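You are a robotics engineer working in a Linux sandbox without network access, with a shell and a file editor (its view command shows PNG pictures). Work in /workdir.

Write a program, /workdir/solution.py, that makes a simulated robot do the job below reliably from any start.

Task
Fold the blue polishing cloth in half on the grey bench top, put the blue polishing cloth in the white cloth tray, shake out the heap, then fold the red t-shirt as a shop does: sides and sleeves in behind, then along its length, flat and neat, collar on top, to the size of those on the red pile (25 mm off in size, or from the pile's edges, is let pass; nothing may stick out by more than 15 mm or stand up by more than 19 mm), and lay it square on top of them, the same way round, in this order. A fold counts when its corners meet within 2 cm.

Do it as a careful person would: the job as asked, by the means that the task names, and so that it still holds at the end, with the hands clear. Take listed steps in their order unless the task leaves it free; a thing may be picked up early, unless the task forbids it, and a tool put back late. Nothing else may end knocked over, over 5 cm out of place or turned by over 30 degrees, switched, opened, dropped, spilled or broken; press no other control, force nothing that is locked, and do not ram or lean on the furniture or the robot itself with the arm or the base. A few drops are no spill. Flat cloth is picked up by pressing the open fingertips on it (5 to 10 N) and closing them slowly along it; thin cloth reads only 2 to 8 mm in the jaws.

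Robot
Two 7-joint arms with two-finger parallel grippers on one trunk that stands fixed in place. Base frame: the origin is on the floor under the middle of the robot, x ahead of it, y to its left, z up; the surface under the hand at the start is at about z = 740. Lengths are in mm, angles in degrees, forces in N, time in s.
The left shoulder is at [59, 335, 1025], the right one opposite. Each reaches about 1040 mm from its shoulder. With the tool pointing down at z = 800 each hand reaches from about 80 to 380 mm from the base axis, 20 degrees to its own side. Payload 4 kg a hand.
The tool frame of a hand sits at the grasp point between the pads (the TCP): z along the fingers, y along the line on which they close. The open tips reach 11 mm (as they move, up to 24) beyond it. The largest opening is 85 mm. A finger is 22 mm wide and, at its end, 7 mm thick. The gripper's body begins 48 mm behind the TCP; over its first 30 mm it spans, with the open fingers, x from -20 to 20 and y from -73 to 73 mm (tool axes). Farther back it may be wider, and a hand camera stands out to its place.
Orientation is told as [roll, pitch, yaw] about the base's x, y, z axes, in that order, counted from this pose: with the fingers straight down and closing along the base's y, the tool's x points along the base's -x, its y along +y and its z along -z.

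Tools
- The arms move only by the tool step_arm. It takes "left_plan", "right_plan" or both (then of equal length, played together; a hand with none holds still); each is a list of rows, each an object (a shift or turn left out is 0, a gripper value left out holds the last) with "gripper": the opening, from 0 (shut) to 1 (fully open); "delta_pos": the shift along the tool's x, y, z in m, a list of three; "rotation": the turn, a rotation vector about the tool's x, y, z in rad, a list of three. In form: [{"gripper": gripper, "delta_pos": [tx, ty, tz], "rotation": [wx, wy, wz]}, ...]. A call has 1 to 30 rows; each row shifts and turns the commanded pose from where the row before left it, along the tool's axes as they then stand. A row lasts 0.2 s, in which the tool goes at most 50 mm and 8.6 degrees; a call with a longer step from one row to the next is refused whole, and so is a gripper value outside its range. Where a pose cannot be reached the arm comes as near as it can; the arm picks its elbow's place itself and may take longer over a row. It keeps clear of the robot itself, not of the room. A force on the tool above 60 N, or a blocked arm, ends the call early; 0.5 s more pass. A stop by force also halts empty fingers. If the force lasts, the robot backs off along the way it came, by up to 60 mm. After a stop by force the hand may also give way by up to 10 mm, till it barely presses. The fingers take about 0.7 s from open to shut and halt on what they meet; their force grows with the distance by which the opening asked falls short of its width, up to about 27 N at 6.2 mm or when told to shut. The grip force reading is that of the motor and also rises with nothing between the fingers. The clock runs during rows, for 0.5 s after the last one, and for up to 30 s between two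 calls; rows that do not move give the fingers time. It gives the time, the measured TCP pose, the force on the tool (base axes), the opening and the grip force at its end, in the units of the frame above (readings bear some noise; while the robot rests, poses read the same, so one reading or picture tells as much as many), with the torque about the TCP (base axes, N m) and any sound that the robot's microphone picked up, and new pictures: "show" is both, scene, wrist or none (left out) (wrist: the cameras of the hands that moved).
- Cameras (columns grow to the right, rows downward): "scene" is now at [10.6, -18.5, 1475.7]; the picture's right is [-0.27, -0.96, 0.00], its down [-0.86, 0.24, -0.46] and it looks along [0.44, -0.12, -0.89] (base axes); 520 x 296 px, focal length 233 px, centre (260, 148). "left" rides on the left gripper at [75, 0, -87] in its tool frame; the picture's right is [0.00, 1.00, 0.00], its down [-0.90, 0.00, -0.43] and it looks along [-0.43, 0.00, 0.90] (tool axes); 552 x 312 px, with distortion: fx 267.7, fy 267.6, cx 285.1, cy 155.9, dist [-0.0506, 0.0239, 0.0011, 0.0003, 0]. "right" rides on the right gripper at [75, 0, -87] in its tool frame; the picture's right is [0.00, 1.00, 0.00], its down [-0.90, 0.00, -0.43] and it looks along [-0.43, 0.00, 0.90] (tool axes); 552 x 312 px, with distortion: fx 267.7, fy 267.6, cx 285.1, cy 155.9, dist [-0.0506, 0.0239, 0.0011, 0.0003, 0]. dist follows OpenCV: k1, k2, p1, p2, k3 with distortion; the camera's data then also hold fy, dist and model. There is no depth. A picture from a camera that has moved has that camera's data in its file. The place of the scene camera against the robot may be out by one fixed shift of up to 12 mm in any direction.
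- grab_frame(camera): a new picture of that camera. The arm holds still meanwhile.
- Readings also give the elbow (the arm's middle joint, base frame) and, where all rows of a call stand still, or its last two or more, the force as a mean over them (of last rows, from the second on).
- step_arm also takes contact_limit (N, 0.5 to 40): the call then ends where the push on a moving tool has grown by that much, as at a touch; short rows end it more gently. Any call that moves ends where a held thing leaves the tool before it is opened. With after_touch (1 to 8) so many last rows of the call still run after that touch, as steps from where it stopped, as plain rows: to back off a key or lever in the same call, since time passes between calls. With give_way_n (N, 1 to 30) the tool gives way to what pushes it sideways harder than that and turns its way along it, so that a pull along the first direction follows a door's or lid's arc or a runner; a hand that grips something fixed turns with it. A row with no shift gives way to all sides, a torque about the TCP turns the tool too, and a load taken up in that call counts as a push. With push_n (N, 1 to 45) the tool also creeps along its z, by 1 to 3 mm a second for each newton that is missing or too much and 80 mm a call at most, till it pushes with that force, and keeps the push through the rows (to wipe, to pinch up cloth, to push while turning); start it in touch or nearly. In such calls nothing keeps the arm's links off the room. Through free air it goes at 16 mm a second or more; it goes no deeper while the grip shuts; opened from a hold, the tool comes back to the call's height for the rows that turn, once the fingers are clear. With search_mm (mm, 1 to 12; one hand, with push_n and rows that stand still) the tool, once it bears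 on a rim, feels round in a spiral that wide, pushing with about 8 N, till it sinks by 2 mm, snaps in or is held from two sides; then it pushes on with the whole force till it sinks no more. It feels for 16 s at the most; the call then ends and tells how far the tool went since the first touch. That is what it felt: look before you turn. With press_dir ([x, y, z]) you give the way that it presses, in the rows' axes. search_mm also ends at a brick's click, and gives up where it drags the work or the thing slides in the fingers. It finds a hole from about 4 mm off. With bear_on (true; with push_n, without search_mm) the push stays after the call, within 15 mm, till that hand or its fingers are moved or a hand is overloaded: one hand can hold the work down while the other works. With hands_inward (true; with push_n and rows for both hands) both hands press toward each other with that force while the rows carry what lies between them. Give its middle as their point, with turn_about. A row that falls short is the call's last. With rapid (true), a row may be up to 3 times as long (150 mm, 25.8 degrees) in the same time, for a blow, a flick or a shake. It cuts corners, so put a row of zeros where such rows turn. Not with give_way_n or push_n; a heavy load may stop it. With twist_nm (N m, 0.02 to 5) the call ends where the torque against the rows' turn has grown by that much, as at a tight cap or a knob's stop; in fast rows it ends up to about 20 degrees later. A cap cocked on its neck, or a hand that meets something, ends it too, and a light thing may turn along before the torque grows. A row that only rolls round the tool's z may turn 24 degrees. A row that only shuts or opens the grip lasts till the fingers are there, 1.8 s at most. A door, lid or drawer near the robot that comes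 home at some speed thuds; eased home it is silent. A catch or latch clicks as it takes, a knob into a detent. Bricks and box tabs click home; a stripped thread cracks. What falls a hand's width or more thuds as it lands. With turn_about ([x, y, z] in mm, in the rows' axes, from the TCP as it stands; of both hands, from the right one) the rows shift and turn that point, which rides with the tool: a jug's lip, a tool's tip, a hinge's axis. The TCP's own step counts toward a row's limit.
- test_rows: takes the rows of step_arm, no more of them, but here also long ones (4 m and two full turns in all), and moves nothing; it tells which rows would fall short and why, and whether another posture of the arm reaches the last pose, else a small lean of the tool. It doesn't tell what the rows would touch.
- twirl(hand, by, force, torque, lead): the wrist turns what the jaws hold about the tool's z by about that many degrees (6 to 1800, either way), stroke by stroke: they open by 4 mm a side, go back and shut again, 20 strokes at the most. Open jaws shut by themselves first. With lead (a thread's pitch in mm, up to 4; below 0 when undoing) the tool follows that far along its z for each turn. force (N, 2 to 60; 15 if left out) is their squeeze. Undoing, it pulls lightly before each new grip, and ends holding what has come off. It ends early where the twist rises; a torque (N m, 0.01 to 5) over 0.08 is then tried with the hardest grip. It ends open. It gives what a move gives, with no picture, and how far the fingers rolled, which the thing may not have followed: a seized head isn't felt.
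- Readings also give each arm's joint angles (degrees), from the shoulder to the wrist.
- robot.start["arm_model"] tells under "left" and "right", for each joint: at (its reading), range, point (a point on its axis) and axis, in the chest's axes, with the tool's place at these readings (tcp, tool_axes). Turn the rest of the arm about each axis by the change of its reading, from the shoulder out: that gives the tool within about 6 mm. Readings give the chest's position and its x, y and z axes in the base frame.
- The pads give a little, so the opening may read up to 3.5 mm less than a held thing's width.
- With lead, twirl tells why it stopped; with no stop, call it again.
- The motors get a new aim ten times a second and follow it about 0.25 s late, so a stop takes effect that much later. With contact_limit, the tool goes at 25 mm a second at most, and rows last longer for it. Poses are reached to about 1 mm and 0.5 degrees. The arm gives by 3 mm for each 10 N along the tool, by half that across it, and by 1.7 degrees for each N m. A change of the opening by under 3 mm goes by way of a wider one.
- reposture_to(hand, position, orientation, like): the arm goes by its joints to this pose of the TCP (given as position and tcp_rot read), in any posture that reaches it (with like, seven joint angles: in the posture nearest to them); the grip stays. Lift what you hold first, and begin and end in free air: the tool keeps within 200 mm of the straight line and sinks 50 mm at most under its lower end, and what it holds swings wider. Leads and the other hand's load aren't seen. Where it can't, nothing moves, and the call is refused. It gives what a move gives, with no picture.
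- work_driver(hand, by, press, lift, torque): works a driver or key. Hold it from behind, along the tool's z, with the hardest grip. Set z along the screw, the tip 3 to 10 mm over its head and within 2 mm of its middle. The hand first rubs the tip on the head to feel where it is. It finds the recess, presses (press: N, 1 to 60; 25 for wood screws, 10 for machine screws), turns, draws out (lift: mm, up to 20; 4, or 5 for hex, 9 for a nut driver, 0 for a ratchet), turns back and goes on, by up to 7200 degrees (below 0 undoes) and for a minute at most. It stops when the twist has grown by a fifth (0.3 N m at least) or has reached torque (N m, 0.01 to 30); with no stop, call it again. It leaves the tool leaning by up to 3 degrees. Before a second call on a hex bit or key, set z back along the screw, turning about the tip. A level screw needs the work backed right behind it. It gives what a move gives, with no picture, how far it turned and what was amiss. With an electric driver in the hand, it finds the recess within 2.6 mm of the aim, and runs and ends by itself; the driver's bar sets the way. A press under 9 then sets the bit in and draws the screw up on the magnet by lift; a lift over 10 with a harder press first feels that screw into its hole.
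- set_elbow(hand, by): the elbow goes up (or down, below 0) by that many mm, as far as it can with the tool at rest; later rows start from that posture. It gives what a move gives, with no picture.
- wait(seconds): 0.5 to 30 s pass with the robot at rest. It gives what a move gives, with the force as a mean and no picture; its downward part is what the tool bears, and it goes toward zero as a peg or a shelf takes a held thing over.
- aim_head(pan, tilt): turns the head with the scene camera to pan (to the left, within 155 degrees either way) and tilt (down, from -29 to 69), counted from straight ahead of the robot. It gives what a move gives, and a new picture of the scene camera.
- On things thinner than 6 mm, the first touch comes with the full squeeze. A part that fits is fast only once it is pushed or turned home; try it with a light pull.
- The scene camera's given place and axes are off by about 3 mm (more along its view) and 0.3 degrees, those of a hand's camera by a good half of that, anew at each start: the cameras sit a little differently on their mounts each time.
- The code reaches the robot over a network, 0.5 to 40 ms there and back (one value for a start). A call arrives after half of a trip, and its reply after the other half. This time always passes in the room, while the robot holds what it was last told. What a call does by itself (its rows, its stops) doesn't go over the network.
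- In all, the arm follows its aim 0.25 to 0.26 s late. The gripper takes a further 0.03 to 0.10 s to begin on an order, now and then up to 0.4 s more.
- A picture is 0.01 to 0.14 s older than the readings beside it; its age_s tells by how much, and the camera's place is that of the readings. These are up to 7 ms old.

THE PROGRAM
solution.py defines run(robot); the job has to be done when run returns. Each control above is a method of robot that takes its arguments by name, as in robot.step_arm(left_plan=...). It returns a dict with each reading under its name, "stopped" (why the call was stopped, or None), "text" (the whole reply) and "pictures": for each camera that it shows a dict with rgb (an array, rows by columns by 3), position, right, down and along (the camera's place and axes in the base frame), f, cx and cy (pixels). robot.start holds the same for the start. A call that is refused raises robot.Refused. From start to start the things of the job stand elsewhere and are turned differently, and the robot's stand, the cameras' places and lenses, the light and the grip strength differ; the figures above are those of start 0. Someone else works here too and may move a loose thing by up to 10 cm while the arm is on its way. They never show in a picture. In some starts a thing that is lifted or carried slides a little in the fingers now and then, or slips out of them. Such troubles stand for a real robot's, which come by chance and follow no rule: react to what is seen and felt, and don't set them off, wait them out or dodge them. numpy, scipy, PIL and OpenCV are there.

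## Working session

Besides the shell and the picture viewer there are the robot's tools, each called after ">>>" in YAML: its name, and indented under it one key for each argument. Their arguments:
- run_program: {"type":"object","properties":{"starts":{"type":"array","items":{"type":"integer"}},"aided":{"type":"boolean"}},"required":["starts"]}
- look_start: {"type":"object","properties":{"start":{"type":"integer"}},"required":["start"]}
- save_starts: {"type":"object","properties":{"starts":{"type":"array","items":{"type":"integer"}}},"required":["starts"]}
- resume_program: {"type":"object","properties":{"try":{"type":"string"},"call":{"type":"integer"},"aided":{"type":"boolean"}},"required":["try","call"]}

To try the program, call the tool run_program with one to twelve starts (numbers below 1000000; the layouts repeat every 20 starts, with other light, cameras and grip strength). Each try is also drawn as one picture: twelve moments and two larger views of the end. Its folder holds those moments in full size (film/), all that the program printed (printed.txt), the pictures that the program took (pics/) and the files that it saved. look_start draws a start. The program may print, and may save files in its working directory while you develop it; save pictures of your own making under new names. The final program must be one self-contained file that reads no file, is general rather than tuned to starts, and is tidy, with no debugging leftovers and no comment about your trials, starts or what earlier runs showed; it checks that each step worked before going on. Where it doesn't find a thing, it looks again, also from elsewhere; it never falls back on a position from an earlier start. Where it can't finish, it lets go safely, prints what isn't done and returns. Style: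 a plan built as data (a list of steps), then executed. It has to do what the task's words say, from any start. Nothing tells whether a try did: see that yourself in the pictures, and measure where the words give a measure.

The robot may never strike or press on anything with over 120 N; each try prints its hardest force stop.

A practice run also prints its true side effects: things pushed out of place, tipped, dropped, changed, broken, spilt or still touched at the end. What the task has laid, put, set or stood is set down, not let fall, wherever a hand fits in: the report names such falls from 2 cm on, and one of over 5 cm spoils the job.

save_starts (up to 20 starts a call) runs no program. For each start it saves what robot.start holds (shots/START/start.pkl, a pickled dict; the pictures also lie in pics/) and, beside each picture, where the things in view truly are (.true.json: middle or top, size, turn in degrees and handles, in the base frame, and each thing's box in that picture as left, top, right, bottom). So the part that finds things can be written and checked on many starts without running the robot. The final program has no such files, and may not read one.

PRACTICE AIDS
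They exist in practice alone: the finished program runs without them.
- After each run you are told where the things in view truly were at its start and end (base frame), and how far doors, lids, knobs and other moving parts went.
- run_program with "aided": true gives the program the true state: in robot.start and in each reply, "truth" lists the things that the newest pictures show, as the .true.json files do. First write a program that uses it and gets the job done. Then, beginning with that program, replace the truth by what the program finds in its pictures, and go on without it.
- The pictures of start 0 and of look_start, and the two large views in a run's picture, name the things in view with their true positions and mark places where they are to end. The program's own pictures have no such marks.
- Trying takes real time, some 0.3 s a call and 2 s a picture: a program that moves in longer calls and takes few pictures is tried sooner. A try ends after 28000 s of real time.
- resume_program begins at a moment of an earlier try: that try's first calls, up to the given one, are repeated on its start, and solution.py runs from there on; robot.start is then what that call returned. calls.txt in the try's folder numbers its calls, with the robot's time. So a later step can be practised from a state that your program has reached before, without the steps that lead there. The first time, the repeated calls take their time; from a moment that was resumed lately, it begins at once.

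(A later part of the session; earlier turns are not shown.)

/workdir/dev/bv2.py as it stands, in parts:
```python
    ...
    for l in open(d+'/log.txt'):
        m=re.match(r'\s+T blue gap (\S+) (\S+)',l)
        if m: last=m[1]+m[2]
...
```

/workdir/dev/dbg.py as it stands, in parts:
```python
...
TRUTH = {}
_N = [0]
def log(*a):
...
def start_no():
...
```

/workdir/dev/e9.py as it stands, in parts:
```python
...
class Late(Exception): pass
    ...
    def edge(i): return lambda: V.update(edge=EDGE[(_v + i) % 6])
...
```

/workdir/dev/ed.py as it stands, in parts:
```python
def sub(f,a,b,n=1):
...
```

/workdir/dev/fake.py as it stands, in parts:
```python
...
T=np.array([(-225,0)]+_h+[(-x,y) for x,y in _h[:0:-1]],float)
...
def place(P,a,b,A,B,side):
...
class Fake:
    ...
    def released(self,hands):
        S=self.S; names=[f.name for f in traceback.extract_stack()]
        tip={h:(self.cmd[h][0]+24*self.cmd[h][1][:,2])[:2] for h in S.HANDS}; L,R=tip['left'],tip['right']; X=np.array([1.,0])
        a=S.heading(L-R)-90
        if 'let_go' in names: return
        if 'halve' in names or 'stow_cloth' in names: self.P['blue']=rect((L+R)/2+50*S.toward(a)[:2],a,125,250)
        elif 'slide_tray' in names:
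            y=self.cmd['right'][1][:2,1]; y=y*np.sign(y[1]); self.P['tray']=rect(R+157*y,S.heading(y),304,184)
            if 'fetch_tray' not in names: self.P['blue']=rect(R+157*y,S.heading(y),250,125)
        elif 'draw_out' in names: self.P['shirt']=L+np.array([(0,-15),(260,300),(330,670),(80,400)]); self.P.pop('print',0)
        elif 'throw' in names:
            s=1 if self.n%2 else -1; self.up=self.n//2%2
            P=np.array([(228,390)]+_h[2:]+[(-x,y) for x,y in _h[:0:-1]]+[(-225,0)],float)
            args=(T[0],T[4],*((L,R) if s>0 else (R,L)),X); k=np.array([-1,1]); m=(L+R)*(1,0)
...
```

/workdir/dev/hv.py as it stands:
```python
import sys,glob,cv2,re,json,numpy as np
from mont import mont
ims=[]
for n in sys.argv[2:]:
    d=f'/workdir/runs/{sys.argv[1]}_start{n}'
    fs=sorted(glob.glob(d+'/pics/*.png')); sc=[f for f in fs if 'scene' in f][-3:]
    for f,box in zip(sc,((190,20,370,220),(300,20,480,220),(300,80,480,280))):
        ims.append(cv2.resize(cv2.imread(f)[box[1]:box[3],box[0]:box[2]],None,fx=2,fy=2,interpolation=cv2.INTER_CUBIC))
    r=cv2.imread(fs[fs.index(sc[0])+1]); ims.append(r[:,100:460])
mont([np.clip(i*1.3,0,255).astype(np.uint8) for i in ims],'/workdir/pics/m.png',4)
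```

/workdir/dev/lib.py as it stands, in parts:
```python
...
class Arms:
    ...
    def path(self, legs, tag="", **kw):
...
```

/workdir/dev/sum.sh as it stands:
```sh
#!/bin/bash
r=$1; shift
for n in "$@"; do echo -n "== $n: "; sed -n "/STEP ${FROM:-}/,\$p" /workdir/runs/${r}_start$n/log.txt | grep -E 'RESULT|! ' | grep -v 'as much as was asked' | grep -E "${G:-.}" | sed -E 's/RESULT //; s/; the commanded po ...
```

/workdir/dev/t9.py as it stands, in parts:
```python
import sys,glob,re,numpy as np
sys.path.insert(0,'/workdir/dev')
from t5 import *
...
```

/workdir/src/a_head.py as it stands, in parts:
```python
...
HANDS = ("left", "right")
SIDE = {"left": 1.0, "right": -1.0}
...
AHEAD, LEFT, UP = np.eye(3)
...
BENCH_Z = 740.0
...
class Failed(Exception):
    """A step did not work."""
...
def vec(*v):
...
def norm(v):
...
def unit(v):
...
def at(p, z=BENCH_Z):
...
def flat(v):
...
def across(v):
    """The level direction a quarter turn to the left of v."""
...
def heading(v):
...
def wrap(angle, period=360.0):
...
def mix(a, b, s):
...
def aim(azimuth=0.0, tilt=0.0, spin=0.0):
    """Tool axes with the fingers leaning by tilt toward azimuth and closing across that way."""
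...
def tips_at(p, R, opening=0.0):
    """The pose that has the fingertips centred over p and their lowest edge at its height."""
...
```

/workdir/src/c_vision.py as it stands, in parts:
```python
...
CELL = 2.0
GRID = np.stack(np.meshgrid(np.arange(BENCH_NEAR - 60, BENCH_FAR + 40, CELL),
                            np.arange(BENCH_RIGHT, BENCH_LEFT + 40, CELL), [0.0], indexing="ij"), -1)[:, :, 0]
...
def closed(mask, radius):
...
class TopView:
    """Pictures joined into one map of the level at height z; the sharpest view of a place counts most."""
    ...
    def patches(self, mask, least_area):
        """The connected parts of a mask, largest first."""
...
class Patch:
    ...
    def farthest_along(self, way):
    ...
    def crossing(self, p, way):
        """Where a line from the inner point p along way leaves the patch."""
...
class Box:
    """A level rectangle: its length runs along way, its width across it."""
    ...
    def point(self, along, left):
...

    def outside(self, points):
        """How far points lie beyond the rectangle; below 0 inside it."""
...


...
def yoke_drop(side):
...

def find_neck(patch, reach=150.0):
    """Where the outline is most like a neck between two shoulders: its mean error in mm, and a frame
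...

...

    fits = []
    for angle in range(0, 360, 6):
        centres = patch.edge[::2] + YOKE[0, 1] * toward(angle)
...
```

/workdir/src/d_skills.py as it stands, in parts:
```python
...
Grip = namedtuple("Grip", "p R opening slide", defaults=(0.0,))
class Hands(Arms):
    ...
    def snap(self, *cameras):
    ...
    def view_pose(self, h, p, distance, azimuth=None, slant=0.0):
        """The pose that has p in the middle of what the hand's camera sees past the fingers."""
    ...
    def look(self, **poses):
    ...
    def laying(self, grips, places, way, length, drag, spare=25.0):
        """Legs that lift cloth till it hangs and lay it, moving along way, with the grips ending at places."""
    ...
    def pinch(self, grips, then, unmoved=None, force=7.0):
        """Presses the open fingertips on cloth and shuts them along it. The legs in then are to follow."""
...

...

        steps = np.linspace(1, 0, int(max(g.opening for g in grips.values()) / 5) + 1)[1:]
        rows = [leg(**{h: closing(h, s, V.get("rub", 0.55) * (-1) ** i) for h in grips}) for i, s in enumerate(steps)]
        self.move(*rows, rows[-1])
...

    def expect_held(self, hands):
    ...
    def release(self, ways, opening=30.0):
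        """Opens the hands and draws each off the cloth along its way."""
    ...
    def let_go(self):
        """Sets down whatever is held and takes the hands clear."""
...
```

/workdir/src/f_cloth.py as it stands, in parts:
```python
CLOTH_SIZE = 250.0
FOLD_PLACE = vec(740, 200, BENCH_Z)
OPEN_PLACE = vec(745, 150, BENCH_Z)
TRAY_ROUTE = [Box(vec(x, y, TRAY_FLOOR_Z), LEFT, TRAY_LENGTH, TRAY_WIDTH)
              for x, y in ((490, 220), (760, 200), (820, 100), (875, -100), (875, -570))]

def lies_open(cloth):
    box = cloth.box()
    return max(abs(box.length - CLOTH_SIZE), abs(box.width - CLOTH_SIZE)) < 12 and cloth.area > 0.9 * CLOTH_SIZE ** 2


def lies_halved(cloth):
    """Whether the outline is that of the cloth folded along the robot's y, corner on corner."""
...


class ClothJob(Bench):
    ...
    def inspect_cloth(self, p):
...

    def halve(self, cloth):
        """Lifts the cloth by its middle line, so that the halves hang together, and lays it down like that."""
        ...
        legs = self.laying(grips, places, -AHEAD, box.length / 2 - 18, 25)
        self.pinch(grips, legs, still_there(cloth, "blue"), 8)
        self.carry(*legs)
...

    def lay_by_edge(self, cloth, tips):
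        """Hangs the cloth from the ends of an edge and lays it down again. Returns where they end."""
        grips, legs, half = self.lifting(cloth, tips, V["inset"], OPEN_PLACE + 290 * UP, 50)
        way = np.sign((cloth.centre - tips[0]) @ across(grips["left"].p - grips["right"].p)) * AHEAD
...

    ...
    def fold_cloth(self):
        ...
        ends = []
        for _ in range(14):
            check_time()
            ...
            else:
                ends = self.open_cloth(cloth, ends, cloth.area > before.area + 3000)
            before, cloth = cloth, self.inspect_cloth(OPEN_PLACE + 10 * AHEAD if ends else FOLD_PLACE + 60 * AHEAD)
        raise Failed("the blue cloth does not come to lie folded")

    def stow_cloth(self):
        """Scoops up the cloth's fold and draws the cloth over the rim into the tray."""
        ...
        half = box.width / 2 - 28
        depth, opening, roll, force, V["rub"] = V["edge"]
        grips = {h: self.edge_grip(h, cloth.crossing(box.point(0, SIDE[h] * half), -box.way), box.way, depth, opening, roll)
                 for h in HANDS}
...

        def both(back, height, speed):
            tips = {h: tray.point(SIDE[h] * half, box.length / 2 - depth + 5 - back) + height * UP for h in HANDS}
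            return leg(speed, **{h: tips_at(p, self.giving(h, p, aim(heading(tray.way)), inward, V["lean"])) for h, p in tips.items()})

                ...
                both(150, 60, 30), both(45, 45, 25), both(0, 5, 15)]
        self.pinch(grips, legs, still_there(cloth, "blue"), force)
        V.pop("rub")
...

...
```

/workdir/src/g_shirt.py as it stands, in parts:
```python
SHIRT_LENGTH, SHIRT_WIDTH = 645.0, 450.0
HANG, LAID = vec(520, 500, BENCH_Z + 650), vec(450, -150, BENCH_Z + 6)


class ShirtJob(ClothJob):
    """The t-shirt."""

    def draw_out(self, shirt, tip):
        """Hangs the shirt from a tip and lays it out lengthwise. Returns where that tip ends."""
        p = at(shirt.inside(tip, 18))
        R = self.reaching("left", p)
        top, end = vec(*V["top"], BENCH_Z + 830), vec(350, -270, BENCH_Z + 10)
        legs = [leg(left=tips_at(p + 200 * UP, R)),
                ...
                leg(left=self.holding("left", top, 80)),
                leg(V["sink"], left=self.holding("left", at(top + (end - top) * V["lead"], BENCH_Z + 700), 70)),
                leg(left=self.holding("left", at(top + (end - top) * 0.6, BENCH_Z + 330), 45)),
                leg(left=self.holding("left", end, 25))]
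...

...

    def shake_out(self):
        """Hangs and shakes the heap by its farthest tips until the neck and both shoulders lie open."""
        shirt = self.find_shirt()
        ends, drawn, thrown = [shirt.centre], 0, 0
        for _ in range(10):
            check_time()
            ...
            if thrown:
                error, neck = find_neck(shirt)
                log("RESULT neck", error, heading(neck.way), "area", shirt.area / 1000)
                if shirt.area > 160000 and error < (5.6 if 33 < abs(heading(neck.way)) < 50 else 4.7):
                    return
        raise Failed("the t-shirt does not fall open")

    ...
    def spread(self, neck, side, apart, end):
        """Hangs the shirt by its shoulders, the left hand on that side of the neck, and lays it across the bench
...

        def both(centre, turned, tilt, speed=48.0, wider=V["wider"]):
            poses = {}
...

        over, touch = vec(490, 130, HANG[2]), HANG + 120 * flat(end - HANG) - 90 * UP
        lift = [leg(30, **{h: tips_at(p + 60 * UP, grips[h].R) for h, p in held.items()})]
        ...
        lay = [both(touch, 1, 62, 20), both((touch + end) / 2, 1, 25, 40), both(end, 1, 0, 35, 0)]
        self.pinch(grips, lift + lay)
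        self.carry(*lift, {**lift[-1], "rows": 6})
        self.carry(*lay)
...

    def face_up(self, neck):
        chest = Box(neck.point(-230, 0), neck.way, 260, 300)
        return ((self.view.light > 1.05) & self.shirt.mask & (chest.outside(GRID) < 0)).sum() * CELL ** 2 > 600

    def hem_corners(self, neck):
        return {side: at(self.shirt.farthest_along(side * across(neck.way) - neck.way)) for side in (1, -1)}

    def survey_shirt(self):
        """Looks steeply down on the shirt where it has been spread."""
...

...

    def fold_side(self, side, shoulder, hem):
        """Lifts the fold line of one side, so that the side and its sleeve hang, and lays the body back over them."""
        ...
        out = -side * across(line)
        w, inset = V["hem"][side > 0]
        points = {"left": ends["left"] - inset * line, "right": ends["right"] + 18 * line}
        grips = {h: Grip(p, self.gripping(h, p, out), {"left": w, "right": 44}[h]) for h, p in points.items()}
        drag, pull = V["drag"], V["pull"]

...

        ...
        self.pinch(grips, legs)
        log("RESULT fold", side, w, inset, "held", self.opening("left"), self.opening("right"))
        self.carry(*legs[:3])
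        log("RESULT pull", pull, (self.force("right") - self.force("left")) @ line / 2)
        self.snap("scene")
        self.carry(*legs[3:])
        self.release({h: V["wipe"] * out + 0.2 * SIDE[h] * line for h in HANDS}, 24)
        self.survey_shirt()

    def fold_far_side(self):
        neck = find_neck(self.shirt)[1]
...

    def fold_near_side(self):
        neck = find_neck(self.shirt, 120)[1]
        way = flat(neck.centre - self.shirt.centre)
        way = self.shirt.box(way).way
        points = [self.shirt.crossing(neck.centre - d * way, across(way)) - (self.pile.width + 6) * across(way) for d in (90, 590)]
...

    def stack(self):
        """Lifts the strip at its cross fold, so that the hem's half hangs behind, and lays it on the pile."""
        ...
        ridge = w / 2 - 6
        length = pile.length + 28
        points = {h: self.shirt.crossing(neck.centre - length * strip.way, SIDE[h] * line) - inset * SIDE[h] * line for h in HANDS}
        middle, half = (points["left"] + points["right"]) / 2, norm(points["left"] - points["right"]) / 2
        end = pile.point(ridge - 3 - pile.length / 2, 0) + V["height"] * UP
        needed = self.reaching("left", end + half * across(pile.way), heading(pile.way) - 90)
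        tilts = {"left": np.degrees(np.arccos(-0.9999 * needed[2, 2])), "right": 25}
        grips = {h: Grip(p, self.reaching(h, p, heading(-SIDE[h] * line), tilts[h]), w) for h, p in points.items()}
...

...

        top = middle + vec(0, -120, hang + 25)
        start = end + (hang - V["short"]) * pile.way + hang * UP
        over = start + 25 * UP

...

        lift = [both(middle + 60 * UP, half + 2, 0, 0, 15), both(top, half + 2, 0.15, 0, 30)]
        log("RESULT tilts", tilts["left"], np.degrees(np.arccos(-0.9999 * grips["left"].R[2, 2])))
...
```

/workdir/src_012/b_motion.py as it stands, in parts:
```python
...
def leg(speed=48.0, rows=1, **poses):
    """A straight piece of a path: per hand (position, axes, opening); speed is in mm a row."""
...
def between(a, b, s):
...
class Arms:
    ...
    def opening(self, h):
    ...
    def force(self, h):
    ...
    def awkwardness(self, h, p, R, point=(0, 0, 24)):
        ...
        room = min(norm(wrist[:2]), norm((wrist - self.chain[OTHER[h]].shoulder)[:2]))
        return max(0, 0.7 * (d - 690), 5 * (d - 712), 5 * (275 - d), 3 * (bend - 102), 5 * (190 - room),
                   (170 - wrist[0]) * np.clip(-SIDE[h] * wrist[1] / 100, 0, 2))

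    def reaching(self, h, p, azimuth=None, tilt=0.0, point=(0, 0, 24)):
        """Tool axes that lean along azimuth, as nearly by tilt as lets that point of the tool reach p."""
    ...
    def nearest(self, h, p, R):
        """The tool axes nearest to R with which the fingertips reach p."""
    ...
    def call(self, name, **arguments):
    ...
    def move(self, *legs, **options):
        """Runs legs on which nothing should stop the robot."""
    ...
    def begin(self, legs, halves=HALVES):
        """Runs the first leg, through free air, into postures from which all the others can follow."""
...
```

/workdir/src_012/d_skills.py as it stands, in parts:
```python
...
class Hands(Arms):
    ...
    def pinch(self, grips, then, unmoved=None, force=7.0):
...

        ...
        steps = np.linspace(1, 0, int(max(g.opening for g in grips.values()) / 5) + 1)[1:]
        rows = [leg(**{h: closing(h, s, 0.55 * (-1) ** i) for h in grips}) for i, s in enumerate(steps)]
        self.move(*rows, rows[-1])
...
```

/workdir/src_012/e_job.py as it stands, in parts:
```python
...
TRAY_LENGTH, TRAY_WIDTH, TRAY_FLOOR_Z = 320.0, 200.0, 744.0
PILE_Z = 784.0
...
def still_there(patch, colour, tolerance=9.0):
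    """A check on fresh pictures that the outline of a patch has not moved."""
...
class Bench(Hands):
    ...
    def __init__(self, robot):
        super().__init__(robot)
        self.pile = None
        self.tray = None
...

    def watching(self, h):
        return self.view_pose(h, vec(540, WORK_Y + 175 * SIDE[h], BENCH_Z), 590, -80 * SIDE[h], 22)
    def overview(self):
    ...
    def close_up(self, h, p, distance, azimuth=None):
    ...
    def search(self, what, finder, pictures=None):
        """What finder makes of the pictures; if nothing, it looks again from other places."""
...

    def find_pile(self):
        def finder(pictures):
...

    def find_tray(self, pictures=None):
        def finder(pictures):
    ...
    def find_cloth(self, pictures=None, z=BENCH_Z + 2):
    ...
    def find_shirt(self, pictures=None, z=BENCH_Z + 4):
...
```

View /workdir/pics/m.png

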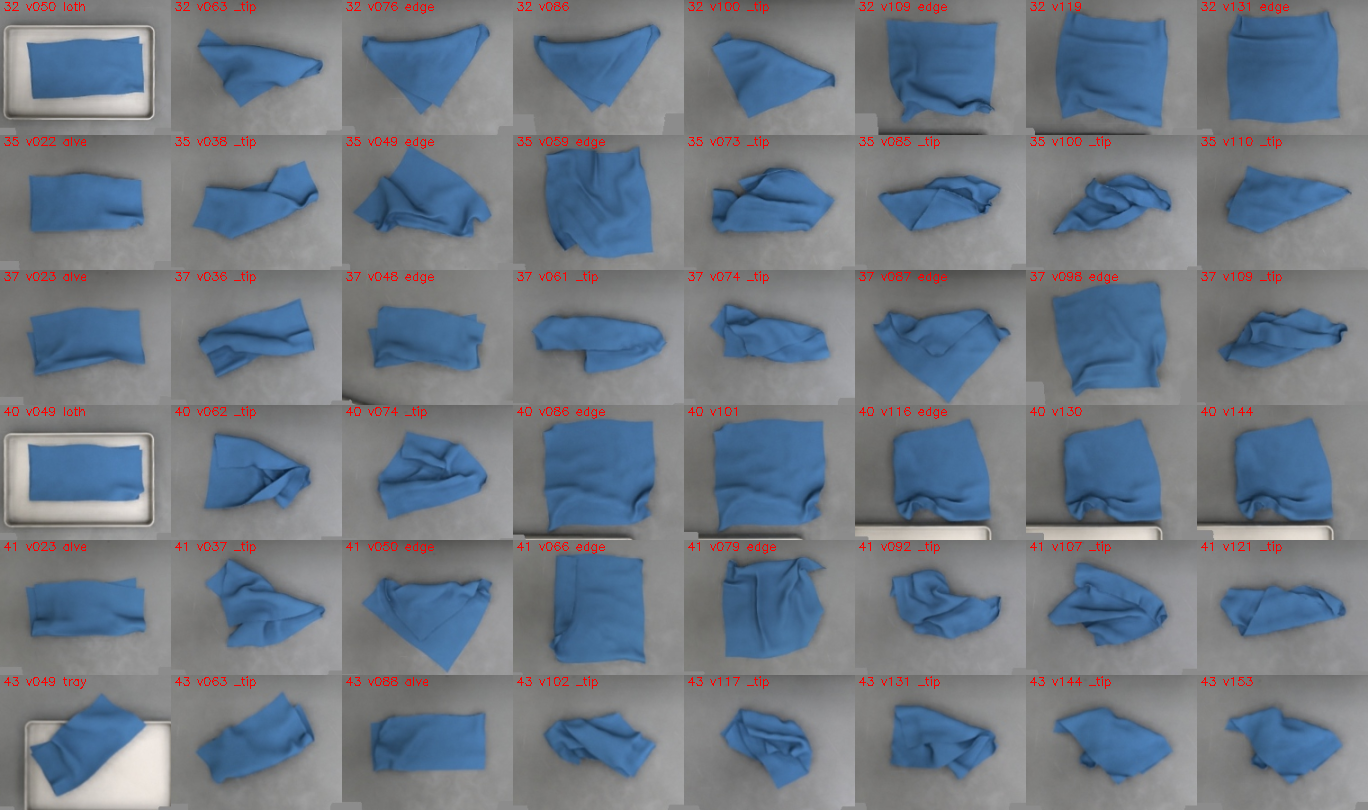

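```bash
cd /workdir; for d in runs/014_start* runs/012_start1[0-6]; do echo -n "${d:5}: "; sed -n '1,/\(halve\|fold_cloth\).carry/p' $d/log.txt | grep -E 'pinch' | tail -1 | sed -E 's/ j\[[^]]*\]//g; s/.*pinch [0-9]* //; s/[|] //g' | tr '\n' ' ';  sed -n '1,/\(halve\|fold_cloth\).release/p' $d/log.txt | grep 'T blue' | tail -2 | sed 's/T blue gap//; s/ top.*//' | tr '\n' ' '; echo; done | sed 's/  */ /g; s/ c \[[^]]*\] $//'; grep -E 'halve/carry' runs/014_start41/log.txt; grep -c . runs/014_start41/calls.txt; grep -h -i 'slid\|slip' runs/014_start*/log.txt | grep '!' | head
```

```text
014_start32: l [728,391,766] F[-0.6,-0.6,8.3] o2.4 r [719,172,766] F[-1.7,0.1,6.2] o2.3 [-217,8,1] [-222,9,0] c [726,289,741] [4,0,-2] [1,0,-2]
014_start33: l [728,390,766] F[-0.7,-0.1,7.5] o4.4 r [719,174,766] F[-1.7,0.0,6.0] o2.0 [-216,5,1] [-220,5,0] c [725,288,742] [4,5,-2] [5,2,-2]
014_start34: l [729,394,765] F[-2.2,-0.5,8.3] o2.7 r [720,179,765] F[-1.4,0.6,7.3] o3.7 [-215,9,1] [-216,9,0] c [725,289,742] [3,0,-2] [-1,0,-2]
014_start35: l [726,391,766] F[-1.1,0.3,8.6] o2.6 r [718,173,766] F[0.5,-0.1,5.9] o2.1 [-215,5,1] [-217,6,-1] c [723,288,742] [4,7,-2] [-27,7,0]
014_start36: l [727,394,766] F[-1.5,-0.8,7.7] o2.8 r [719,176,766] F[-0.5,-0.2,8.5] o2.1 [-216,8,1] [-217,8,0] c [724,289,742] [6,5,-2] [3,1,-2]
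014_start37: l [730,391,766] F[0.7,-0.4,8.2] o1.7 r [719,176,766] F[-1.7,-0.3,6.8] o2.0 [-220,4,0] [-220,3,0] c [727,290,742] [-28,7,0] [-2,8,-2]
014_start38: l [725,395,766] F[0.0,1.3,7.8] o3.0 r [716,175,766] F[-1.0,-0.8,7.5] o2.0 [-215,5,1] [-217,5,0] c [723,290,742] [5,0,-2] [0,0,-2]
014_start39: l [727,392,766] F[0.1,-0.1,7.5] o2.3 r [719,173,766] F[-1.3,-1.2,8.1] o2.0 [-219,11,1] [-211,10,0] c [724,289,742] [-28,9,-4] [4,10,-2]
014_start40: l [727,388,766] F[-1.5,-0.3,6.2] o2.5 r [718,171,766] F[0.0,0.4,5.5] o2.3 [-216,7,1] [-220,8,0] c [725,289,742] [6,1,-2] [-3,-1,-2]
014_start41: l [730,391,766] F[0.5,-1.5,7.2] o1.7 r [720,174,766] F[-1.7,0.9,7.7] o1.6 [-220,7,1] [-219,5,0] c [726,290,742] [-4,20,-2] [24,19,1]
014_start42: l [725,391,766] F[-0.8,-0.2,8.6] o3.8 r [718,174,766] F[-0.8,-1.0,7.5] o1.9 [-216,6,1] [-219,5,0] c [723,289,742] [5,1,-2] [1,1,-1]
014_start43: l [728,394,766] F[-0.9,-2.2,7.0] o2.2 r [720,174,767] F[-1.3,0.3,7.4] o2.1 [-217,9,1] [-215,7,0] c [725,290,742] [4,2,-2] [-1,-5,-2]
012_start10: l [726,393,766] F[-0.5,-1.6,7.5] o2.8 r [721,179,767] F[-1.4,0.2,8.0] o1.7 [-215,5,1] [-210,5,0] c [724,289,742] [2,6,-2] [4,-1,-2]
012_start11: l [723,394,766] F[-0.4,0.5,7.7] o4.0 r [718,178,766] F[-0.7,-1.1,6.6] o1.9 [-217,8,1] [-215,7,0] c [724,289,742] [3,11,-2] [11,10,-2]
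012_start12: l [723,391,766] F[0.0,0.3,7.2] o2.7 r [717,177,766] F[1.4,-0.1,6.9] o3.1 [-215,8,1] [-218,7,0] c [723,288,742] [2,9,-2] [5,8,-2]
012_start13: l [723,395,765] F[1.1,0.3,7.4] o2.5 r [716,179,766] F[0.7,-0.9,6.2] o1.8 [-215,8,1] [-221,8,0] c [723,289,741] [5,0,-2] [-3,-2,-2]
012_start14: l [723,395,765] F[-0.1,-0.3,7.1] o2.5 r [717,181,765] F[-0.7,-0.6,6.2] o1.9 [-216,11,1] [-216,11,0] c [722,289,742] [3,3,-2] [3,2,-1]
012_start15: l [722,392,766] F[1.0,-0.1,6.5] o3.5 r [717,177,766] F[-0.9,0.2,5.7] o2.0 [-216,6,0] [-217,6,0] c [723,288,742] [4,1,-2] [-2,-1,-2]
012_start16: l [722,391,766] F[0.1,0.0,5.5] o3.5 r [718,178,766] F[0.8,-1.4,8.4] o2.1 [-217,7,1] [-217,7,-1] c [723,289,742] [2,11,-2] [4,12,-1]
[20 52s t=46.9] halve/carry 24 | l [734,304,766] F[0.1,0.0,-0.5] o1.7 j[-3,54,-8,104,-15,-24,-73] | r [737,84,767] F[-0.3,1.9,-0.4] o1.6 j[-7,85,-58,78,-18,-9,144]
258
```

```bash
cd /workdir; G='flat|fold |mid|taut|packet|strip' FROM=shake W=95 dev/sum.sh 012 8 9 11 12 15 16 18; for n in 12 15 16; do sed -n '/STEP stack/,$p' runs/012_start$n/log.txt | grep 'T shirt' | cut -c11-120; echo; done; python dev/hv.py 012 12 15
```

```text
== 8: flat 2.8 -37 up hem -405 -26 794 area 214;flat 1.8 -95 up hem -666 80 442 area 298;flat 2.7 -96 up hem -660 65 453 area 293;fold 1 64 25 held 5.1 3.7;fold -1 76 18 held 6.4 3.3;strip [155,152,151,152,153] [-144,-143,-139,-139,-148] top 765;mid 64 20 held 7.4 8.0;taut 250 267 6.7 7.4;packet 340 338 [-1. -1.] 1.2 top 854;
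== 9: flat 2.3 -42 up hem -422 -38 764 area 223;flat 2.1 -96 up hem -663 36 463 area 313;fold 1 56 14 held 5.5 3.7;fold -1 64 13 held 6.0 4.0;strip [143,142,142,149,147] [-145,-143,-146,-147,-148] top 765;mid 80 20 held 8.5 8.8;taut 250 260 7.5 8.1;packet 354 334 [-7. -4.] -0.6 top 839;
== 11: flat 3.0 -34 down hem -375 -12 776 area 205;flat 3.2 -88 up hem -643 68 424 area 291;fold 1 52 18 held 4.8 3.4;fold -1 56 14 held 4.8 4.3;strip [151,152,154,161,153] [-133,-131,-128,-135,-138] top 772;mid 80 34 held 4.9 7.6;taut 215 245 4.9 7.2;packet 366 331 [-13. -9.] 1.5 top 836;
== 12: flat 3.2 -44 up hem -390 69 687 area 174;flat 4.7 -95 up hem -661 48 391 area 277;flat 2.0 -93 up hem -652 68 455 area 295;fold 1 52 18 held 3.8 4.4;fold -1 64 18 held 4.5 3.0;strip [149,143,141,146,153] [-142,-138,-136,-138,-147] top 769;mid 64 20 held 6.4 6.3;taut 239 270 6.4 6.3;packet 371 342 [10. -2.] 0.1 top 822;
== 15: flat 2.8 -38 up hem -390 -17 752 area 198;flat 2.9 -94 up hem -632 55 464 area 286;fold 1 64 25 held 5.5 3.6;fold -1 64 13 held 5.0 3.7;strip [148,147,145,148,155] [-144,-128,-120,-137,-155] top 774;mid 80 34 held 7.5 7.8;taut 199 244 6.5 7.6;packet 361 346 [9. 2.] -0.8 top 825;
== 16: flat 3.0 38 down hem -412 32 751 area 216;flat 5.7 6.6 down hem -433 103 564 area 261;FAILED lay_flat the t-shirt's neck does not lie open;flat 2.8 42 down hem -463 18 663 area 235;flat 5.1 96 down hem -572 41 342 area 239;flat 3.4 83 up hem -603 17 427 area 263;flat 3.5 -98 up hem -649 -35 410 area 266;fold 1 56 14 held 5.6 4.1;fold -1 64 25 held 3.8 4.2;strip [148,145,150,150,144] [-158,-151,-150,-152,-152] top 767;mid 64 20 held 8.1 6.7;taut 260 279 7.1 6.0;packet 368 344 [ 9. -1.] 0.5 top 823;
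== 18: flat 2.7 -40 up hem -391 -21 770 area 209;flat 2.5 -95 up hem -659 36 373 area 270;flat 2.4 -93 up hem -660 35 405 area 281;fold 1 76 18 held 6.4 4.0;fold -1 64 18 held 7.3 3.1;strip [161,162,154,165,171] [-133,-130,-130,-132,-144] top 781;mid 64 34 held 7.0 8.3;taut 219 251 4.9 7.7;packet 340 349 [1. 2.] -0.0 top 837;
 [[648,414,742],[472,434,742],[523,-68,746],[444,-41,741]] neck [447,-188,742] top 776.0 open 0.5
 [[610,43,815],[410,11,808],[503,16,872],[540,16,857]] neck [499,-13,775] top 1136.0 open 0.1
 [[616,43,815],[392,11,808],[489,8,872],[557,10,857]] neck [501,-10,779] top 1136.0 open 0.1
 [[616,-395,872],[632,-614,862],[641,-538,920],[633,-432,916]] neck [650,-500,843] top 1186.0 open 0.1
 [[543,-404,796],[577,-625,799],[530,-572,797],[536,-441,798]] neck [618,-512,789] top 828.0 open 0.3

 [[649,404,743],[464,414,742],[532,-79,745],[514,-34,762]] neck [461,-180,742] top 781.0 open 0.5
 [[639,26,811],[402,15,831],[512,15,849],[554,20,876]] neck [518,-22,773] top 1134.0 open 0.1
 [[656,27,810],[386,17,832],[496,18,851],[571,24,878]] neck [521,-8,776] top 1136.0 open 0.1
 [[698,-478,873],[588,-730,890],[628,-635,908],[655,-546,946]] neck [651,-604,845] top 1185.0 open 0.1
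 [[707,-507,876],[598,-760,891],[634,-665,910],[664,-575,950]] neck [660,-632,848] top 1185.0 open 0.1
 [[624,-458,748],[499,-730,771],[532,-637,791],[564,-533,792]] neck [625,-633,789] top 865.0 open 0.3
 [[616,-459,751],[494,-731,771],[528,-638,791],[557,-533,793]] neck [621,-632,789] top 836.0 open 0.3

 [[562,422,742],[417,422,741],[488,-48,749],[421,-47,741]] neck [451,-176,742] top 779.0 open 0.5
 [[575,46,816],[367,10,820],[425,37,863],[516,52,870]] neck [498,-10,779] top 1136.0 open 0.1
 [[583,47,814],[359,7,820],[421,35,863],[514,51,870]] neck [498,1,779] top 1134.0 open 0.1
 [[583,47,814],[359,12,819],[421,34,863],[515,51,870]] neck [497,2,779] top 1134.0 open 0.1
 [[672,-435,884],[690,-655,877],[673,-594,926],[661,-500,942]] neck [703,-517,854] top 1185.0 open 0.1
 [[589,-439,793],[609,-683,795],[562,-620,800],[542,-501,792]] neck [671,-532,768] top 871.0 open 0.3
 [[586,-438,799],[602,-689,796],[550,-623,800],[537,-504,792]] neck [660,-539,789] top 834.0 open 0.3
```

View /workdir/pics/m.png

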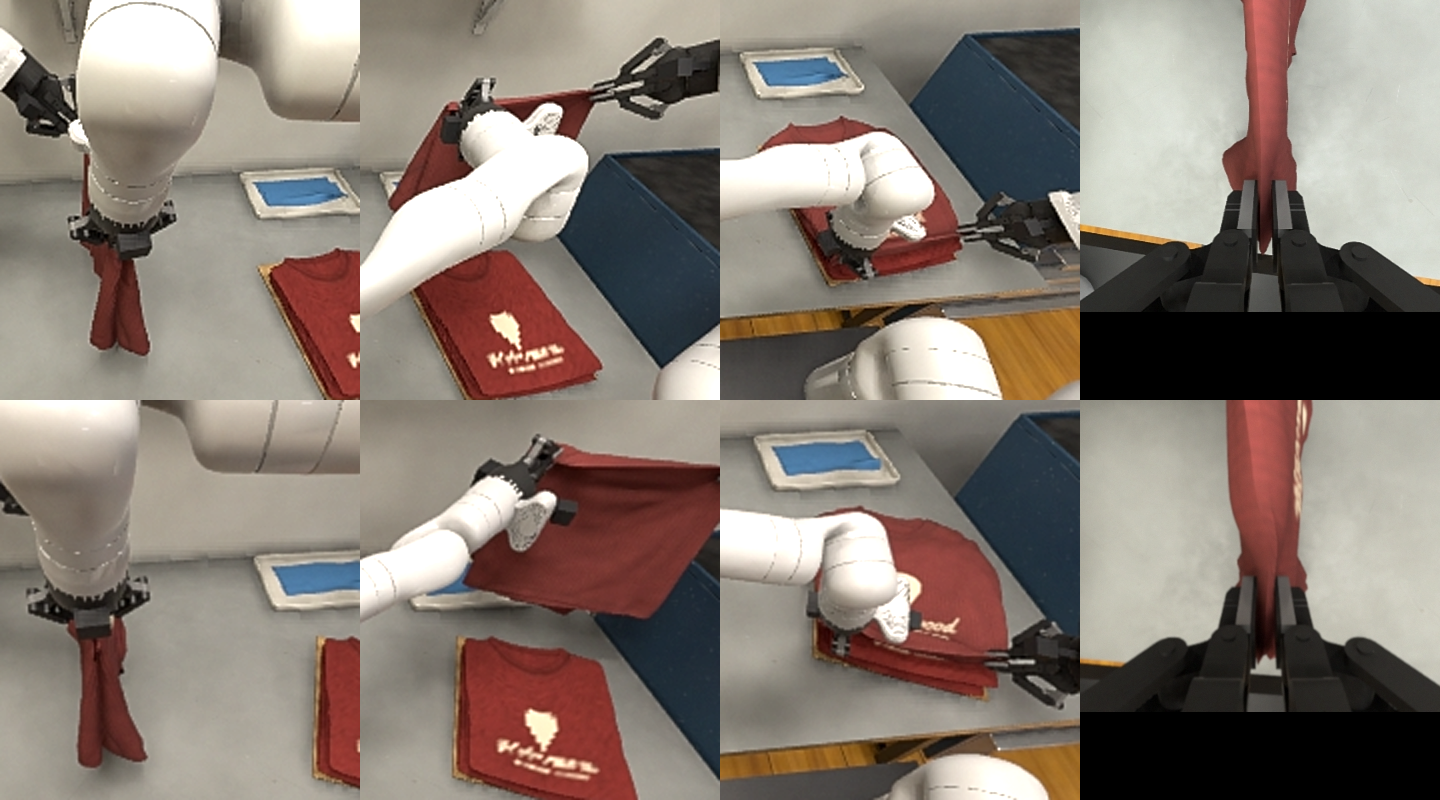

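```bash
cd /workdir; cat > /tmp/ed4.py <<'E'
import sys; sys.path.insert(0,'/workdir/dev')
from ed import *
sub('src/d_skills.py','V.get("rub", 0.55) * (-1) ** i)','0.55 * (-1) ** i)')
sub('src/b_motion.py','5 * (190 - room)','5 * (205 - room)')
f='src/c_vision.py'
sub(f,'def find_neck(patch, reach=150.0):','def find_neck(patch, angles, reach=150.0):')
sub(f,'for angle in range(0, 360, 6):','for angle in angles:')
sub(f,'    def outside(self','''    def extents(self, points):
        """The least and the greatest of the points' places along and across the rectangle."""
        return np.array([self.local(points).min(0), self.local(points).max(0)])

    def outside(self''')
f='src/e_job.py'
between(f,'        self.pile = None','    def watching','''        self.pile = self.pile_extents = self.tray = self.tray_home = self.cloth = self.shirt = self.view = None

''')
between(f,'    def find_pile','    def find_tray','''    def see_pile(self, z):
        """The outline of the top of the pile, taken to be at that height, and the cells of its print."""
        def finder(pictures):
            view = TopView(pictures, z)
            found = [(p, GRID[p.mask & (view.light > 1.1)]) for p in view.patches(closed(view.red, 8), 45000)
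                     if (norm(p.centre - self.pile.centre) < 160 if self.pile else p.area < 130000)]
            return max(found, key=lambda f: len(f[1]), default=None)

        centre = self.pile.centre if self.pile else self.search("pile", finder)[0].centre
        for _ in range(2):
            patch, printed = self.search("pile", finder, self.close_up("right", centre + 15 * AHEAD, 560, 0))
            if norm((patch.centre - centre)[:2]) < 35:
                break
            centre = patch.centre
        return patch, printed

    def find_pile(self):
        patch, printed = self.see_pile(PILE_Z)
        self.pile = patch.box(flat(patch.centre - printed.mean(0)) if len(printed) else AHEAD)
        self.pile_extents = self.pile.extents(patch.edge)

''')
open(f,'a').write('''
    def find_things(self):
        self.call("aim_head", pan=-5, tilt=50)
        self.find_pile()
        pictures = self.overview()
        self.find_tray(pictures)
        self.cloth = self.find_cloth(pictures)
''')
f='src/f_cloth.py'
sub(f,'FOLD_PLACE = vec(740, 200, BENCH_Z)','FOLD_PLACE = vec(725, 170, BENCH_Z)')
between(f,'def lies_open','def lies_halved','''def middle_line(cloth):
    """The left and right ends of the cloth's middle line if the near or the far half lies open, else None."""
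    way, found = cloth.box().way, []
    for end in (1, -1):
        corners = np.array([at(cloth.farthest_along(end * way + side * across(way))) for side in (1, -1)])
        inward = end * across(unit(corners[0] - corners[1]))
        half = Box(corners.mean(0) + 100 * inward, inward, 200, norm(corners[0] - corners[1]))
        rim = cloth.edge[half.local(cloth.edge)[:, 0] < 35]
        if abs(half.width - CLOTH_SIZE) < 12 and np.abs(half.outside(rim)).max() < 14:
            found.append(corners + CLOTH_SIZE / 2 * inward)
    return np.mean(found, 0) if found and cloth.area > 0.7 * CLOTH_SIZE ** 2 else None


''')
between(f,'    def halve','        self.pinch(grips, legs, still_there(cloth, "blue"), 8)','''    def halve(self, cloth, ends):
        """Lifts the cloth by its middle line, so that the halves hang together, and lays it down like that."""
        line, half = unit(ends[0] - ends[1]), norm(ends[0] - ends[1]) / 2 - 20
        points = {h: ends.mean(0) + SIDE[h] * half * line + 2.5 * across(line) for h in HANDS}
        grips = {h: Grip(p, self.reaching(h, p, heading(line)), 36) for h, p in points.items()}
        places = {h: FOLD_PLACE + 12 * AHEAD + SIDE[h] * half * LEFT for h in HANDS}
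        legs = self.laying(grips, places, -AHEAD, CLOTH_SIZE / 2 - 18, 25)
''')
sub(f,'V["inset"], OPEN_PLACE','26, OPEN_PLACE')
between(f,'        for _ in range(14):','            else:\n                ends = self.open_cloth','''        for _ in range(16):
            check_time()
            if lies_halved(cloth):
                return
            line = middle_line(cloth)
            log("RESULT cloth", line is not None, cloth.area / 625)
            if line is not None and 560 < line[:, 0].max() < 780:
                self.halve(cloth, line)
                ends = []
''')
between(f,'    def stow_cloth','        box = cloth.box()\n        half = box.width / 2 - 28','''    def stowed(self):
        return self.tray.outside(self.cloth.edge).max() < -3 and lies_halved(self.cloth)

    def check_stowed(self):
        pictures = self.close_up("left", self.tray.centre, 420, 0)
        self.find_tray(pictures)
        self.cloth = self.find_cloth(pictures, TRAY_FLOOR_Z + 3)
        log("RESULT stowed", lies_halved(self.cloth), self.tray.outside(self.cloth.edge).max())
        if not self.stowed():
            raise Failed("the blue cloth does not lie folded in the tray")

    def stow_cloth(self):
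        """Scoops up the cloth's fold and draws the cloth over the rim into the tray."""
        tray, cloth = self.tray, self.inspect_cloth(self.cloth.centre)
        if self.stowed():
            return
''')
sub(f,'        depth, opening, roll, force, V["rub"] = V["edge"]\n','')
sub(f,'box.way, depth, opening, roll)','box.way, 26, 48, 25)')
sub(f,'box.length / 2 - depth + 5 - back','box.length / 2 - 21 - back')
sub(f,'inward, V["lean"])','inward, 30)')
between(f,'        self.pinch(grips, legs, still_there(cloth, "blue"), force)',None,'''        self.pinch(grips, legs, still_there(cloth, "blue"), 4)
        log("RESULT edge", self.opening("left"), self.opening("right"))
        self.carry(*legs)
        self.release({h: -0.5 * inward for h in HANDS}, 16)

    def tray_is_at(self, place):
        seen = self.tray
        for _ in range(2):
            before, seen = seen, self.find_tray(self.close_up("right", seen.centre, 400))
            if norm(seen.centre - before.centre) < 40:
                break
        return norm(seen.centre - place.centre) < 22 and abs(wrap(heading(seen.way) - heading(place.way))) < 8

    def slide_tray(self, route, tilt):
        """Takes the tray by the rim at its right end and slides it along what is left of the route."""
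        def holding(box, opening=0.0, height=0.0):
            rim = at(box.point(3 - TRAY_LENGTH / 2, 0), TRAY_FLOOR_Z + 5 + height)
            R = aim(heading(box.way) - 90, tilt)
            return tips_at(rim, self.nearest("right", rim, R) if height > 50 else R, opening)

        for _ in range(3):
            there, tray = self.tray_is_at(route[-1]), self.tray
            self.tray_home = self.tray_home or tray
            if there:
                return
            legs = [leg(right=holding(tray, 30, 130), left=self.watching("left")),
                    leg(30, right=holding(tray, 30, 25)), leg(12, right=holding(tray, 30))]
            first = np.argmin([norm(box.centre - tray.centre) for box in route])
            slide = [leg(35, right=holding(box)) for box in route[first:]]
            self.begin(legs + slide)
            self.move(*legs[1:], leg(rows=3, right=holding(tray)))
            self.expect_held(["right"])
            self.carry(*slide)
            self.release({"right": 0 * UP}, 26)
            self.tray = route[-1]
        raise Failed("the tray does not come to its place")

    def fetch_tray(self):
        self.slide_tray(TRAY_ROUTE[:1], 14)

    def park_tray(self):
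        self.slide_tray(TRAY_ROUTE[1:], 40)

    def unpark_tray(self):
        self.slide_tray(TRAY_ROUTE[::-1], 40)

    def return_tray(self):
        self.slide_tray([self.tray_home], 14)
''')
f='src/g_shirt.py'
between(f,'HANG, LAID =','class ShirtJob','''HANG, LAID = vec(520, 555, BENCH_Z + 650), vec(455, -175, BENCH_Z + 6)
TO_THE_RIGHT = range(-125, -64, 5)
PACKET_Z = PILE_Z + 17


''')
sub(f,'''    """The t-shirt."""
''','''    """The t-shirt."""

    stacked = False
''')
sub(f,'vec(*V["top"], BENCH_Z + 830)','vec(880, 440, BENCH_Z + 830)')
sub(f,'leg(V["sink"], left=self.holding("left", at(top + (end - top) * V["lead"], BENCH_Z + 700), 70))','leg(20, left=self.holding("left", at(mix(top, end, 0.18), BENCH_Z + 700), 70))')
sub(f,'at(top + (end - top) * 0.6,','at(mix(top, end, 0.6),')
sub(f,'    def shake_out(self):','''    def unstack(self):
        """Takes the shirt off the pile again and sets it down on the bench."""
        p = at(self.pile.point(70, 60), PILE_Z + 14)
        R = self.reaching("right", p)
        legs = [leg(30, right=tips_at(p + 200 * UP, R)), leg(right=self.holding("right", p + vec(0, 60, 620), 65)),
                leg(right=self.holding("right", vec(600, 230, p[2] + 620), 65)),
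                leg(right=self.holding("right", vec(520, -100, BENCH_Z + 25), 20))]
        self.pinch({"right": Grip(p, R, 70)}, legs)
        self.carry(*legs[:1])
        self.stacked = False
        self.carry(*legs[1:])
        self.release({"right": -LEFT}, 60)

    def shake_out(self):''')
sub(f,'''        shirt = self.find_shirt()
        ends, drawn''','''        if self.stacked:
            self.unstack()
        shirt = self.find_shirt()
        ends, drawn''')
sub(f,'for _ in range(10):','for _ in range(12):')
sub(f,'find_neck(shirt)','find_neck(shirt, range(-70, 71, 5))')
sub(f,'error < (5.6 if 33 < abs(heading(neck.way)) < 50 else 4.7):\n','error < 4.3 and 28 < abs(heading(neck.way)) < 52:\n                    self.neck = neck\n')
sub(f,'wider=V["wider"]','wider=V["wider"]')
between(f,'        over, touch = vec(490','        self.pinch(grips, lift + lay)','''        over, low = vec(490, 130, HANG[2]), HANG - V["low"] * UP
        lift = [leg(30, **{h: tips_at(p + 60 * UP, grips[h].R) for h, p in held.items()})]
        lift += [both(mix(middle, over, s), 0.7 * s * s, 70 * s) for s in (0.35, 0.6, 0.8, 1.0)]
        lift += [both(mix(over, HANG, 0.5), 0.9, 70), both(mix(over, HANG, 0.8), 1, 70, 30), both(HANG, 1, 70, 15)]
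        lay = [both(low, 1, 65, 25), both(mix(low, end, 0.2) + 40 * UP, 1, 55, 25),
               both(mix(low, end, 0.6), 1, 25, V["speed"]), both(end, 1, 0, V["speed"], 0)]
''')
sub(f,'{**lift[-1], "rows": 6}','{**lift[-1], "rows": 3}')
between(f,'    def face_up','    def hem_corners','''    def face_up(self, neck):
        chest = Box(neck.point(-230, 0), neck.way, 260, 300)
        return ((self.view.light > 1.15) & self.shirt.mask & (chest.outside(GRID) < 0)).sum() * CELL ** 2 > 60

''')
between(f,'    def survey_shirt','    def fold_side','''    def survey_shirt(self, reach=115.0):
        """Looks steeply down on the shirt where it has been spread. Returns by how much its yoke is out of shape."""
        self.shirt = self.find_shirt(self.look(left=self.view_pose("left", vec(510, 310, BENCH_Z), 580, -90, 10),
                                               right=self.view_pose("right", vec(480, -35, BENCH_Z), 580, 90, 14)))
        error, self.neck = find_neck(self.shirt, TO_THE_RIGHT, reach)
        return error

    def lay_flat(self):
        """Spreads the shirt by its shoulders, turning it over if need be, till it lies smooth and face up."""
        for turns in range(7):
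            check_time()
            side = 1 if self.face_up(self.neck) else -1
            if side * self.neck.way[0] > -0.4:
                self.spread(self.neck, side, V["shoulder"], LAID)
            else:
                self.spread(self.neck, -side, V["shoulder"], LAID + 65 * AHEAD)
            error, neck = self.survey_shirt(150), self.neck
            hem = neck.local(np.array(list(self.hem_corners(neck).values())))
            (length, skew), width, up = hem.mean(0), norm(hem[0] - hem[1]), self.face_up(neck)
            log("RESULT flat", error, heading(neck.way), "up" if up else "down", "hem", length, skew, width, "area", self.shirt.area / 1000)
            if error > 9 or self.shirt.area < 200000:
                break
            if up and error < 4 and width > 440 - 6 * turns and abs(length + SHIRT_LENGTH) < 35 and abs(skew) < 75:
                return
        raise Failed("the t-shirt does not come to lie flat")

''')
sub(f,'        w, inset = V["hem"][side > 0]\n','')
sub(f,'ends["left"] - inset * line','ends["left"] - 17 * line')
sub(f,'{"left": w, "right": 44}','{"left": 58, "right": 44}')
sub(f,'drag, pull = V["drag"], V["pull"]','drag, pull = 14, 22')
sub(f,'side, w, inset, "held"','side, "held"')
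sub(f,'''        self.carry(*legs[:3])
        log("RESULT pull", pull, (self.force("right") - self.force("left")) @ line / 2)
        self.snap("scene")
        self.carry(*legs[3:])
''','''        self.carry(*legs[:3])
        self.carry(*legs[3:])
''')
sub(f,'V["wipe"] * out','out')
between(f,'    def fold_far_side','    def stack','''    def sides(self, depths):
        """The shirt's far and near edges at these distances below the collar, and the way toward the collar."""
        way = self.shirt.box(self.neck.way).way
        return [np.array([self.shirt.crossing(self.neck.centre - d * way, s * across(way)) for d in depths])
                for s in (1, -1)] + [way]

    def fold_far_side(self):
        hem, (top, bottom) = self.hem_corners(self.neck), (self.pile.width + vec(*V["strip"])) / 2
        self.fold_side(1, self.neck.point(-yoke_drop(top), top), mix(hem[-1], hem[1], 0.5 + bottom / SHIRT_WIDTH))

    def fold_near_side(self):
        far, _, way = self.sides((90, 590))
        self.fold_side(-1, *(far - np.outer(self.pile.width + vec(*V["strip"]) + 3, across(way))))
        far, near, way = self.sides((70, 200, 360, 500, 610))
        log("RESULT strip", V["strip"], (far - self.neck.centre) @ across(way), (far - near) @ across(way), "top", TRUTH.get("red t-shirt", {}).get("top_z"))

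''')
sub(f,'''        neck = find_neck(self.shirt, 120)[1]
        hem = self.hem_corners(neck)
        line''','''        neck = self.neck
        hem = self.hem_corners(neck)
        line''')
sub(f,'length = pile.length + 28','length = pile.length + 22')
sub(f,'ridge - 3 - pile.length / 2, 0) + V["height"] * UP','ridge - 6 - pile.length / 2, 0) + 14 * UP')
sub(f,'tilts = {"left": np.degrees(np.arccos(-0.9999 * needed[2, 2])), "right": 25}','tilts = {"left": max(30, np.degrees(np.arccos(-0.9999 * needed[2, 2]))), "right": 28}')
sub(f,'(hang - V["short"]) * pile.way','hang * pile.way')
between(f,'        lift = [both(middle + 60 * UP',None,'''        taut = half + V["taut"]
        lift = [both(middle + 60 * UP, half + 2, 0, 0, 15), both(top, taut, 0.15, 0, 30)]
        carry, lay = laying(taut)
        self.pinch(grips, lift + carry + lay, None, V["force"])
        held = self.opening("left"), self.opening("right")
        self.carry(*lift)
        log("RESULT mid", w, inset, V["taut"], "held", *held, self.opening("left"), self.opening("right"), "apart", 2 * taut)
        self.carry(*carry)
        self.snap("scene")
        self.carry(*lay)
        self.stacked = True
        self.release({h: 0.3 * SIDE[h] * across(pile.way) - pile.way for h in HANDS}, 28)

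    def check_stacked(self):
        packet, printed = self.see_pile(PACKET_Z)
        off, box = self.pile.extents(packet.edge) - self.pile_extents, packet.box(self.pile.way)
        local = self.pile.local(packet.edge)
        widths = [np.ptp(local[np.abs(local[:, 0] - d) < 15, 1]) for d in (-140, -50, 30, 100)]
        log("RESULT packet off", off.T.ravel(), "size", off[1] - off[0], "widths", vec(*widths), "top", TRUTH.get("red t-shirt", {}).get("top_z"))
        picture = self.look(right=self.view_pose("right", self.pile.centre, 400, 60, 55))[0]
        cv2.imwrite(f"side{_N[0]}.jpg", np.clip(picture.colour * 140, 0, 255).astype(np.uint8)[..., ::-1])
        if (max(np.abs(off).max(), np.abs(off[1] - off[0]).max()) > 25 or len(printed) < 300
                or np.abs(box.local(packet.edge)[:, 1]).max() > box.width / 2 + 15):
            raise Failed("the t-shirt does not lie neat and square on the pile")
''')
E
python /tmp/ed4.py
cat > src/h_plan.py <<'E'


# ---------------------------------------------------------------- the plan

Step = namedtuple("Step", "task actions back", defaults=(0,))

# Each step ends by looking at what it has done. After a failure the work goes back by that many steps.
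PLAN = [
    Step("find the cloth, the tray and the pile", [ShirtJob.find_things]),
    Step("fold the blue cloth in half", [ShirtJob.fold_cloth]),
    Step("put the blue cloth in the tray", [ShirtJob.fetch_tray, ShirtJob.stow_cloth, ShirtJob.check_stowed], 1),
    Step("slide the tray aside to make room", [ShirtJob.park_tray]),
    Step("shake out the heap", [ShirtJob.shake_out]),
    Step("lay the t-shirt flat", [ShirtJob.lay_flat], 1),
    Step("fold its sides and sleeves in behind", [ShirtJob.fold_far_side, ShirtJob.fold_near_side], 2),
    Step("fold it along its length and lay it on the pile", [ShirtJob.stack, ShirtJob.check_stacked], 3),
    Step("slide the tray back to its place", [ShirtJob.unpark_tray, ShirtJob.return_tray, ShirtJob.check_stowed]),
]
E
cat > dev/e10.py <<'E'

_v = start_no() % 12
STACK = [((-18, -18), (80, 65), 3), ((-18, -18), (80, 45), 3), ((-30, -30), (64, 20), 3), ((-8, -8), (84, 72), 6),
         ((-30, -30), (80, 55), 6), ((-18, -18), (64, 20), 3)]
V = dict(shoulder=[175, 190][_v // 2 % 2], wider=[5, 12][_v // 6 % 2], low=[100, 150][_v % 2], speed=[28, 42][_v // 3 % 2], lean=30)
def variant(k):
    V["strip"], V["mid"], V["taut"] = STACK[(_v + k) % 6]
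    V["force"] = [7, 11][_v // 6]

class Late(Exception): pass
LIMIT = 3600
def check_time():
    if time.time() - _T0 > LIMIT: raise Late()

def run(robot):
    j = ShirtJob(robot)
    i = fails = k = 0
    variant(0); log(V)
    while i < len(PLAN) and fails < 6:
        try:
            for action in PLAN[i].actions:
                log("STEP", action.__name__, _N[0])
                action(j)
            i += 1
        except Late:
            return
        except Failed as e:
            log("RESULT FAILED", action.__name__, e)
            j.let_go()
            fails += 1
            if action == ShirtJob.check_stacked:
                k += 1; variant(k)
                if time.time() - _T0 > LIMIT - 900: return
            i -= PLAN[i].back

def fake_released(F, names, L, R):
    pass
E
sed -i "s/if 'fetch_tray' not in names: self.P\['blue'\]/if 'fetch_tray' not in names: self.P['blue']/" dev/fake.py
dev/dry.sh e10 0 1 2 3 9 10
```

```text
== 0: [194 19s t=463.5] clos repost 22
RESULT flat 1.3 -90.1 down hem -644.6 1.0 446.0 area 313.9
   plan cost parts 14.8 68.6 gap 67.8 42 60 shelf (-112, 50) (1, 7)
[115] pinch/begin 1 | l [351,-183,891] j[40,54,-47,66,38,75,-109] | r [691,-183,891] j[-6,80,-104,47,-88,-107,113]
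   plan cost 83.4
== 1: [186 19s t=436.8] clos repost 18
== 2: [173 17s t=382.9] clos repost 17
== 3: [174 18s t=360.4] clos repost 14
   see v134_pile [442,-611,784] 3.0 308 261
   plan cost parts 13.8 36.4 gap 42.0 13 46 shelf (-33, 8) (-165, 35)
[137] pinch/begin 1 | l [557,83,889] j[2,76,-84,44,55,109,129] | r [362,83,889] j[60,32,-14,103,49,47,-106]
   plan cost 51.0
== 9: [178 19s t=388.9] clos repost 13
== 10: [170 18s t=364.3] clos repost 15
```

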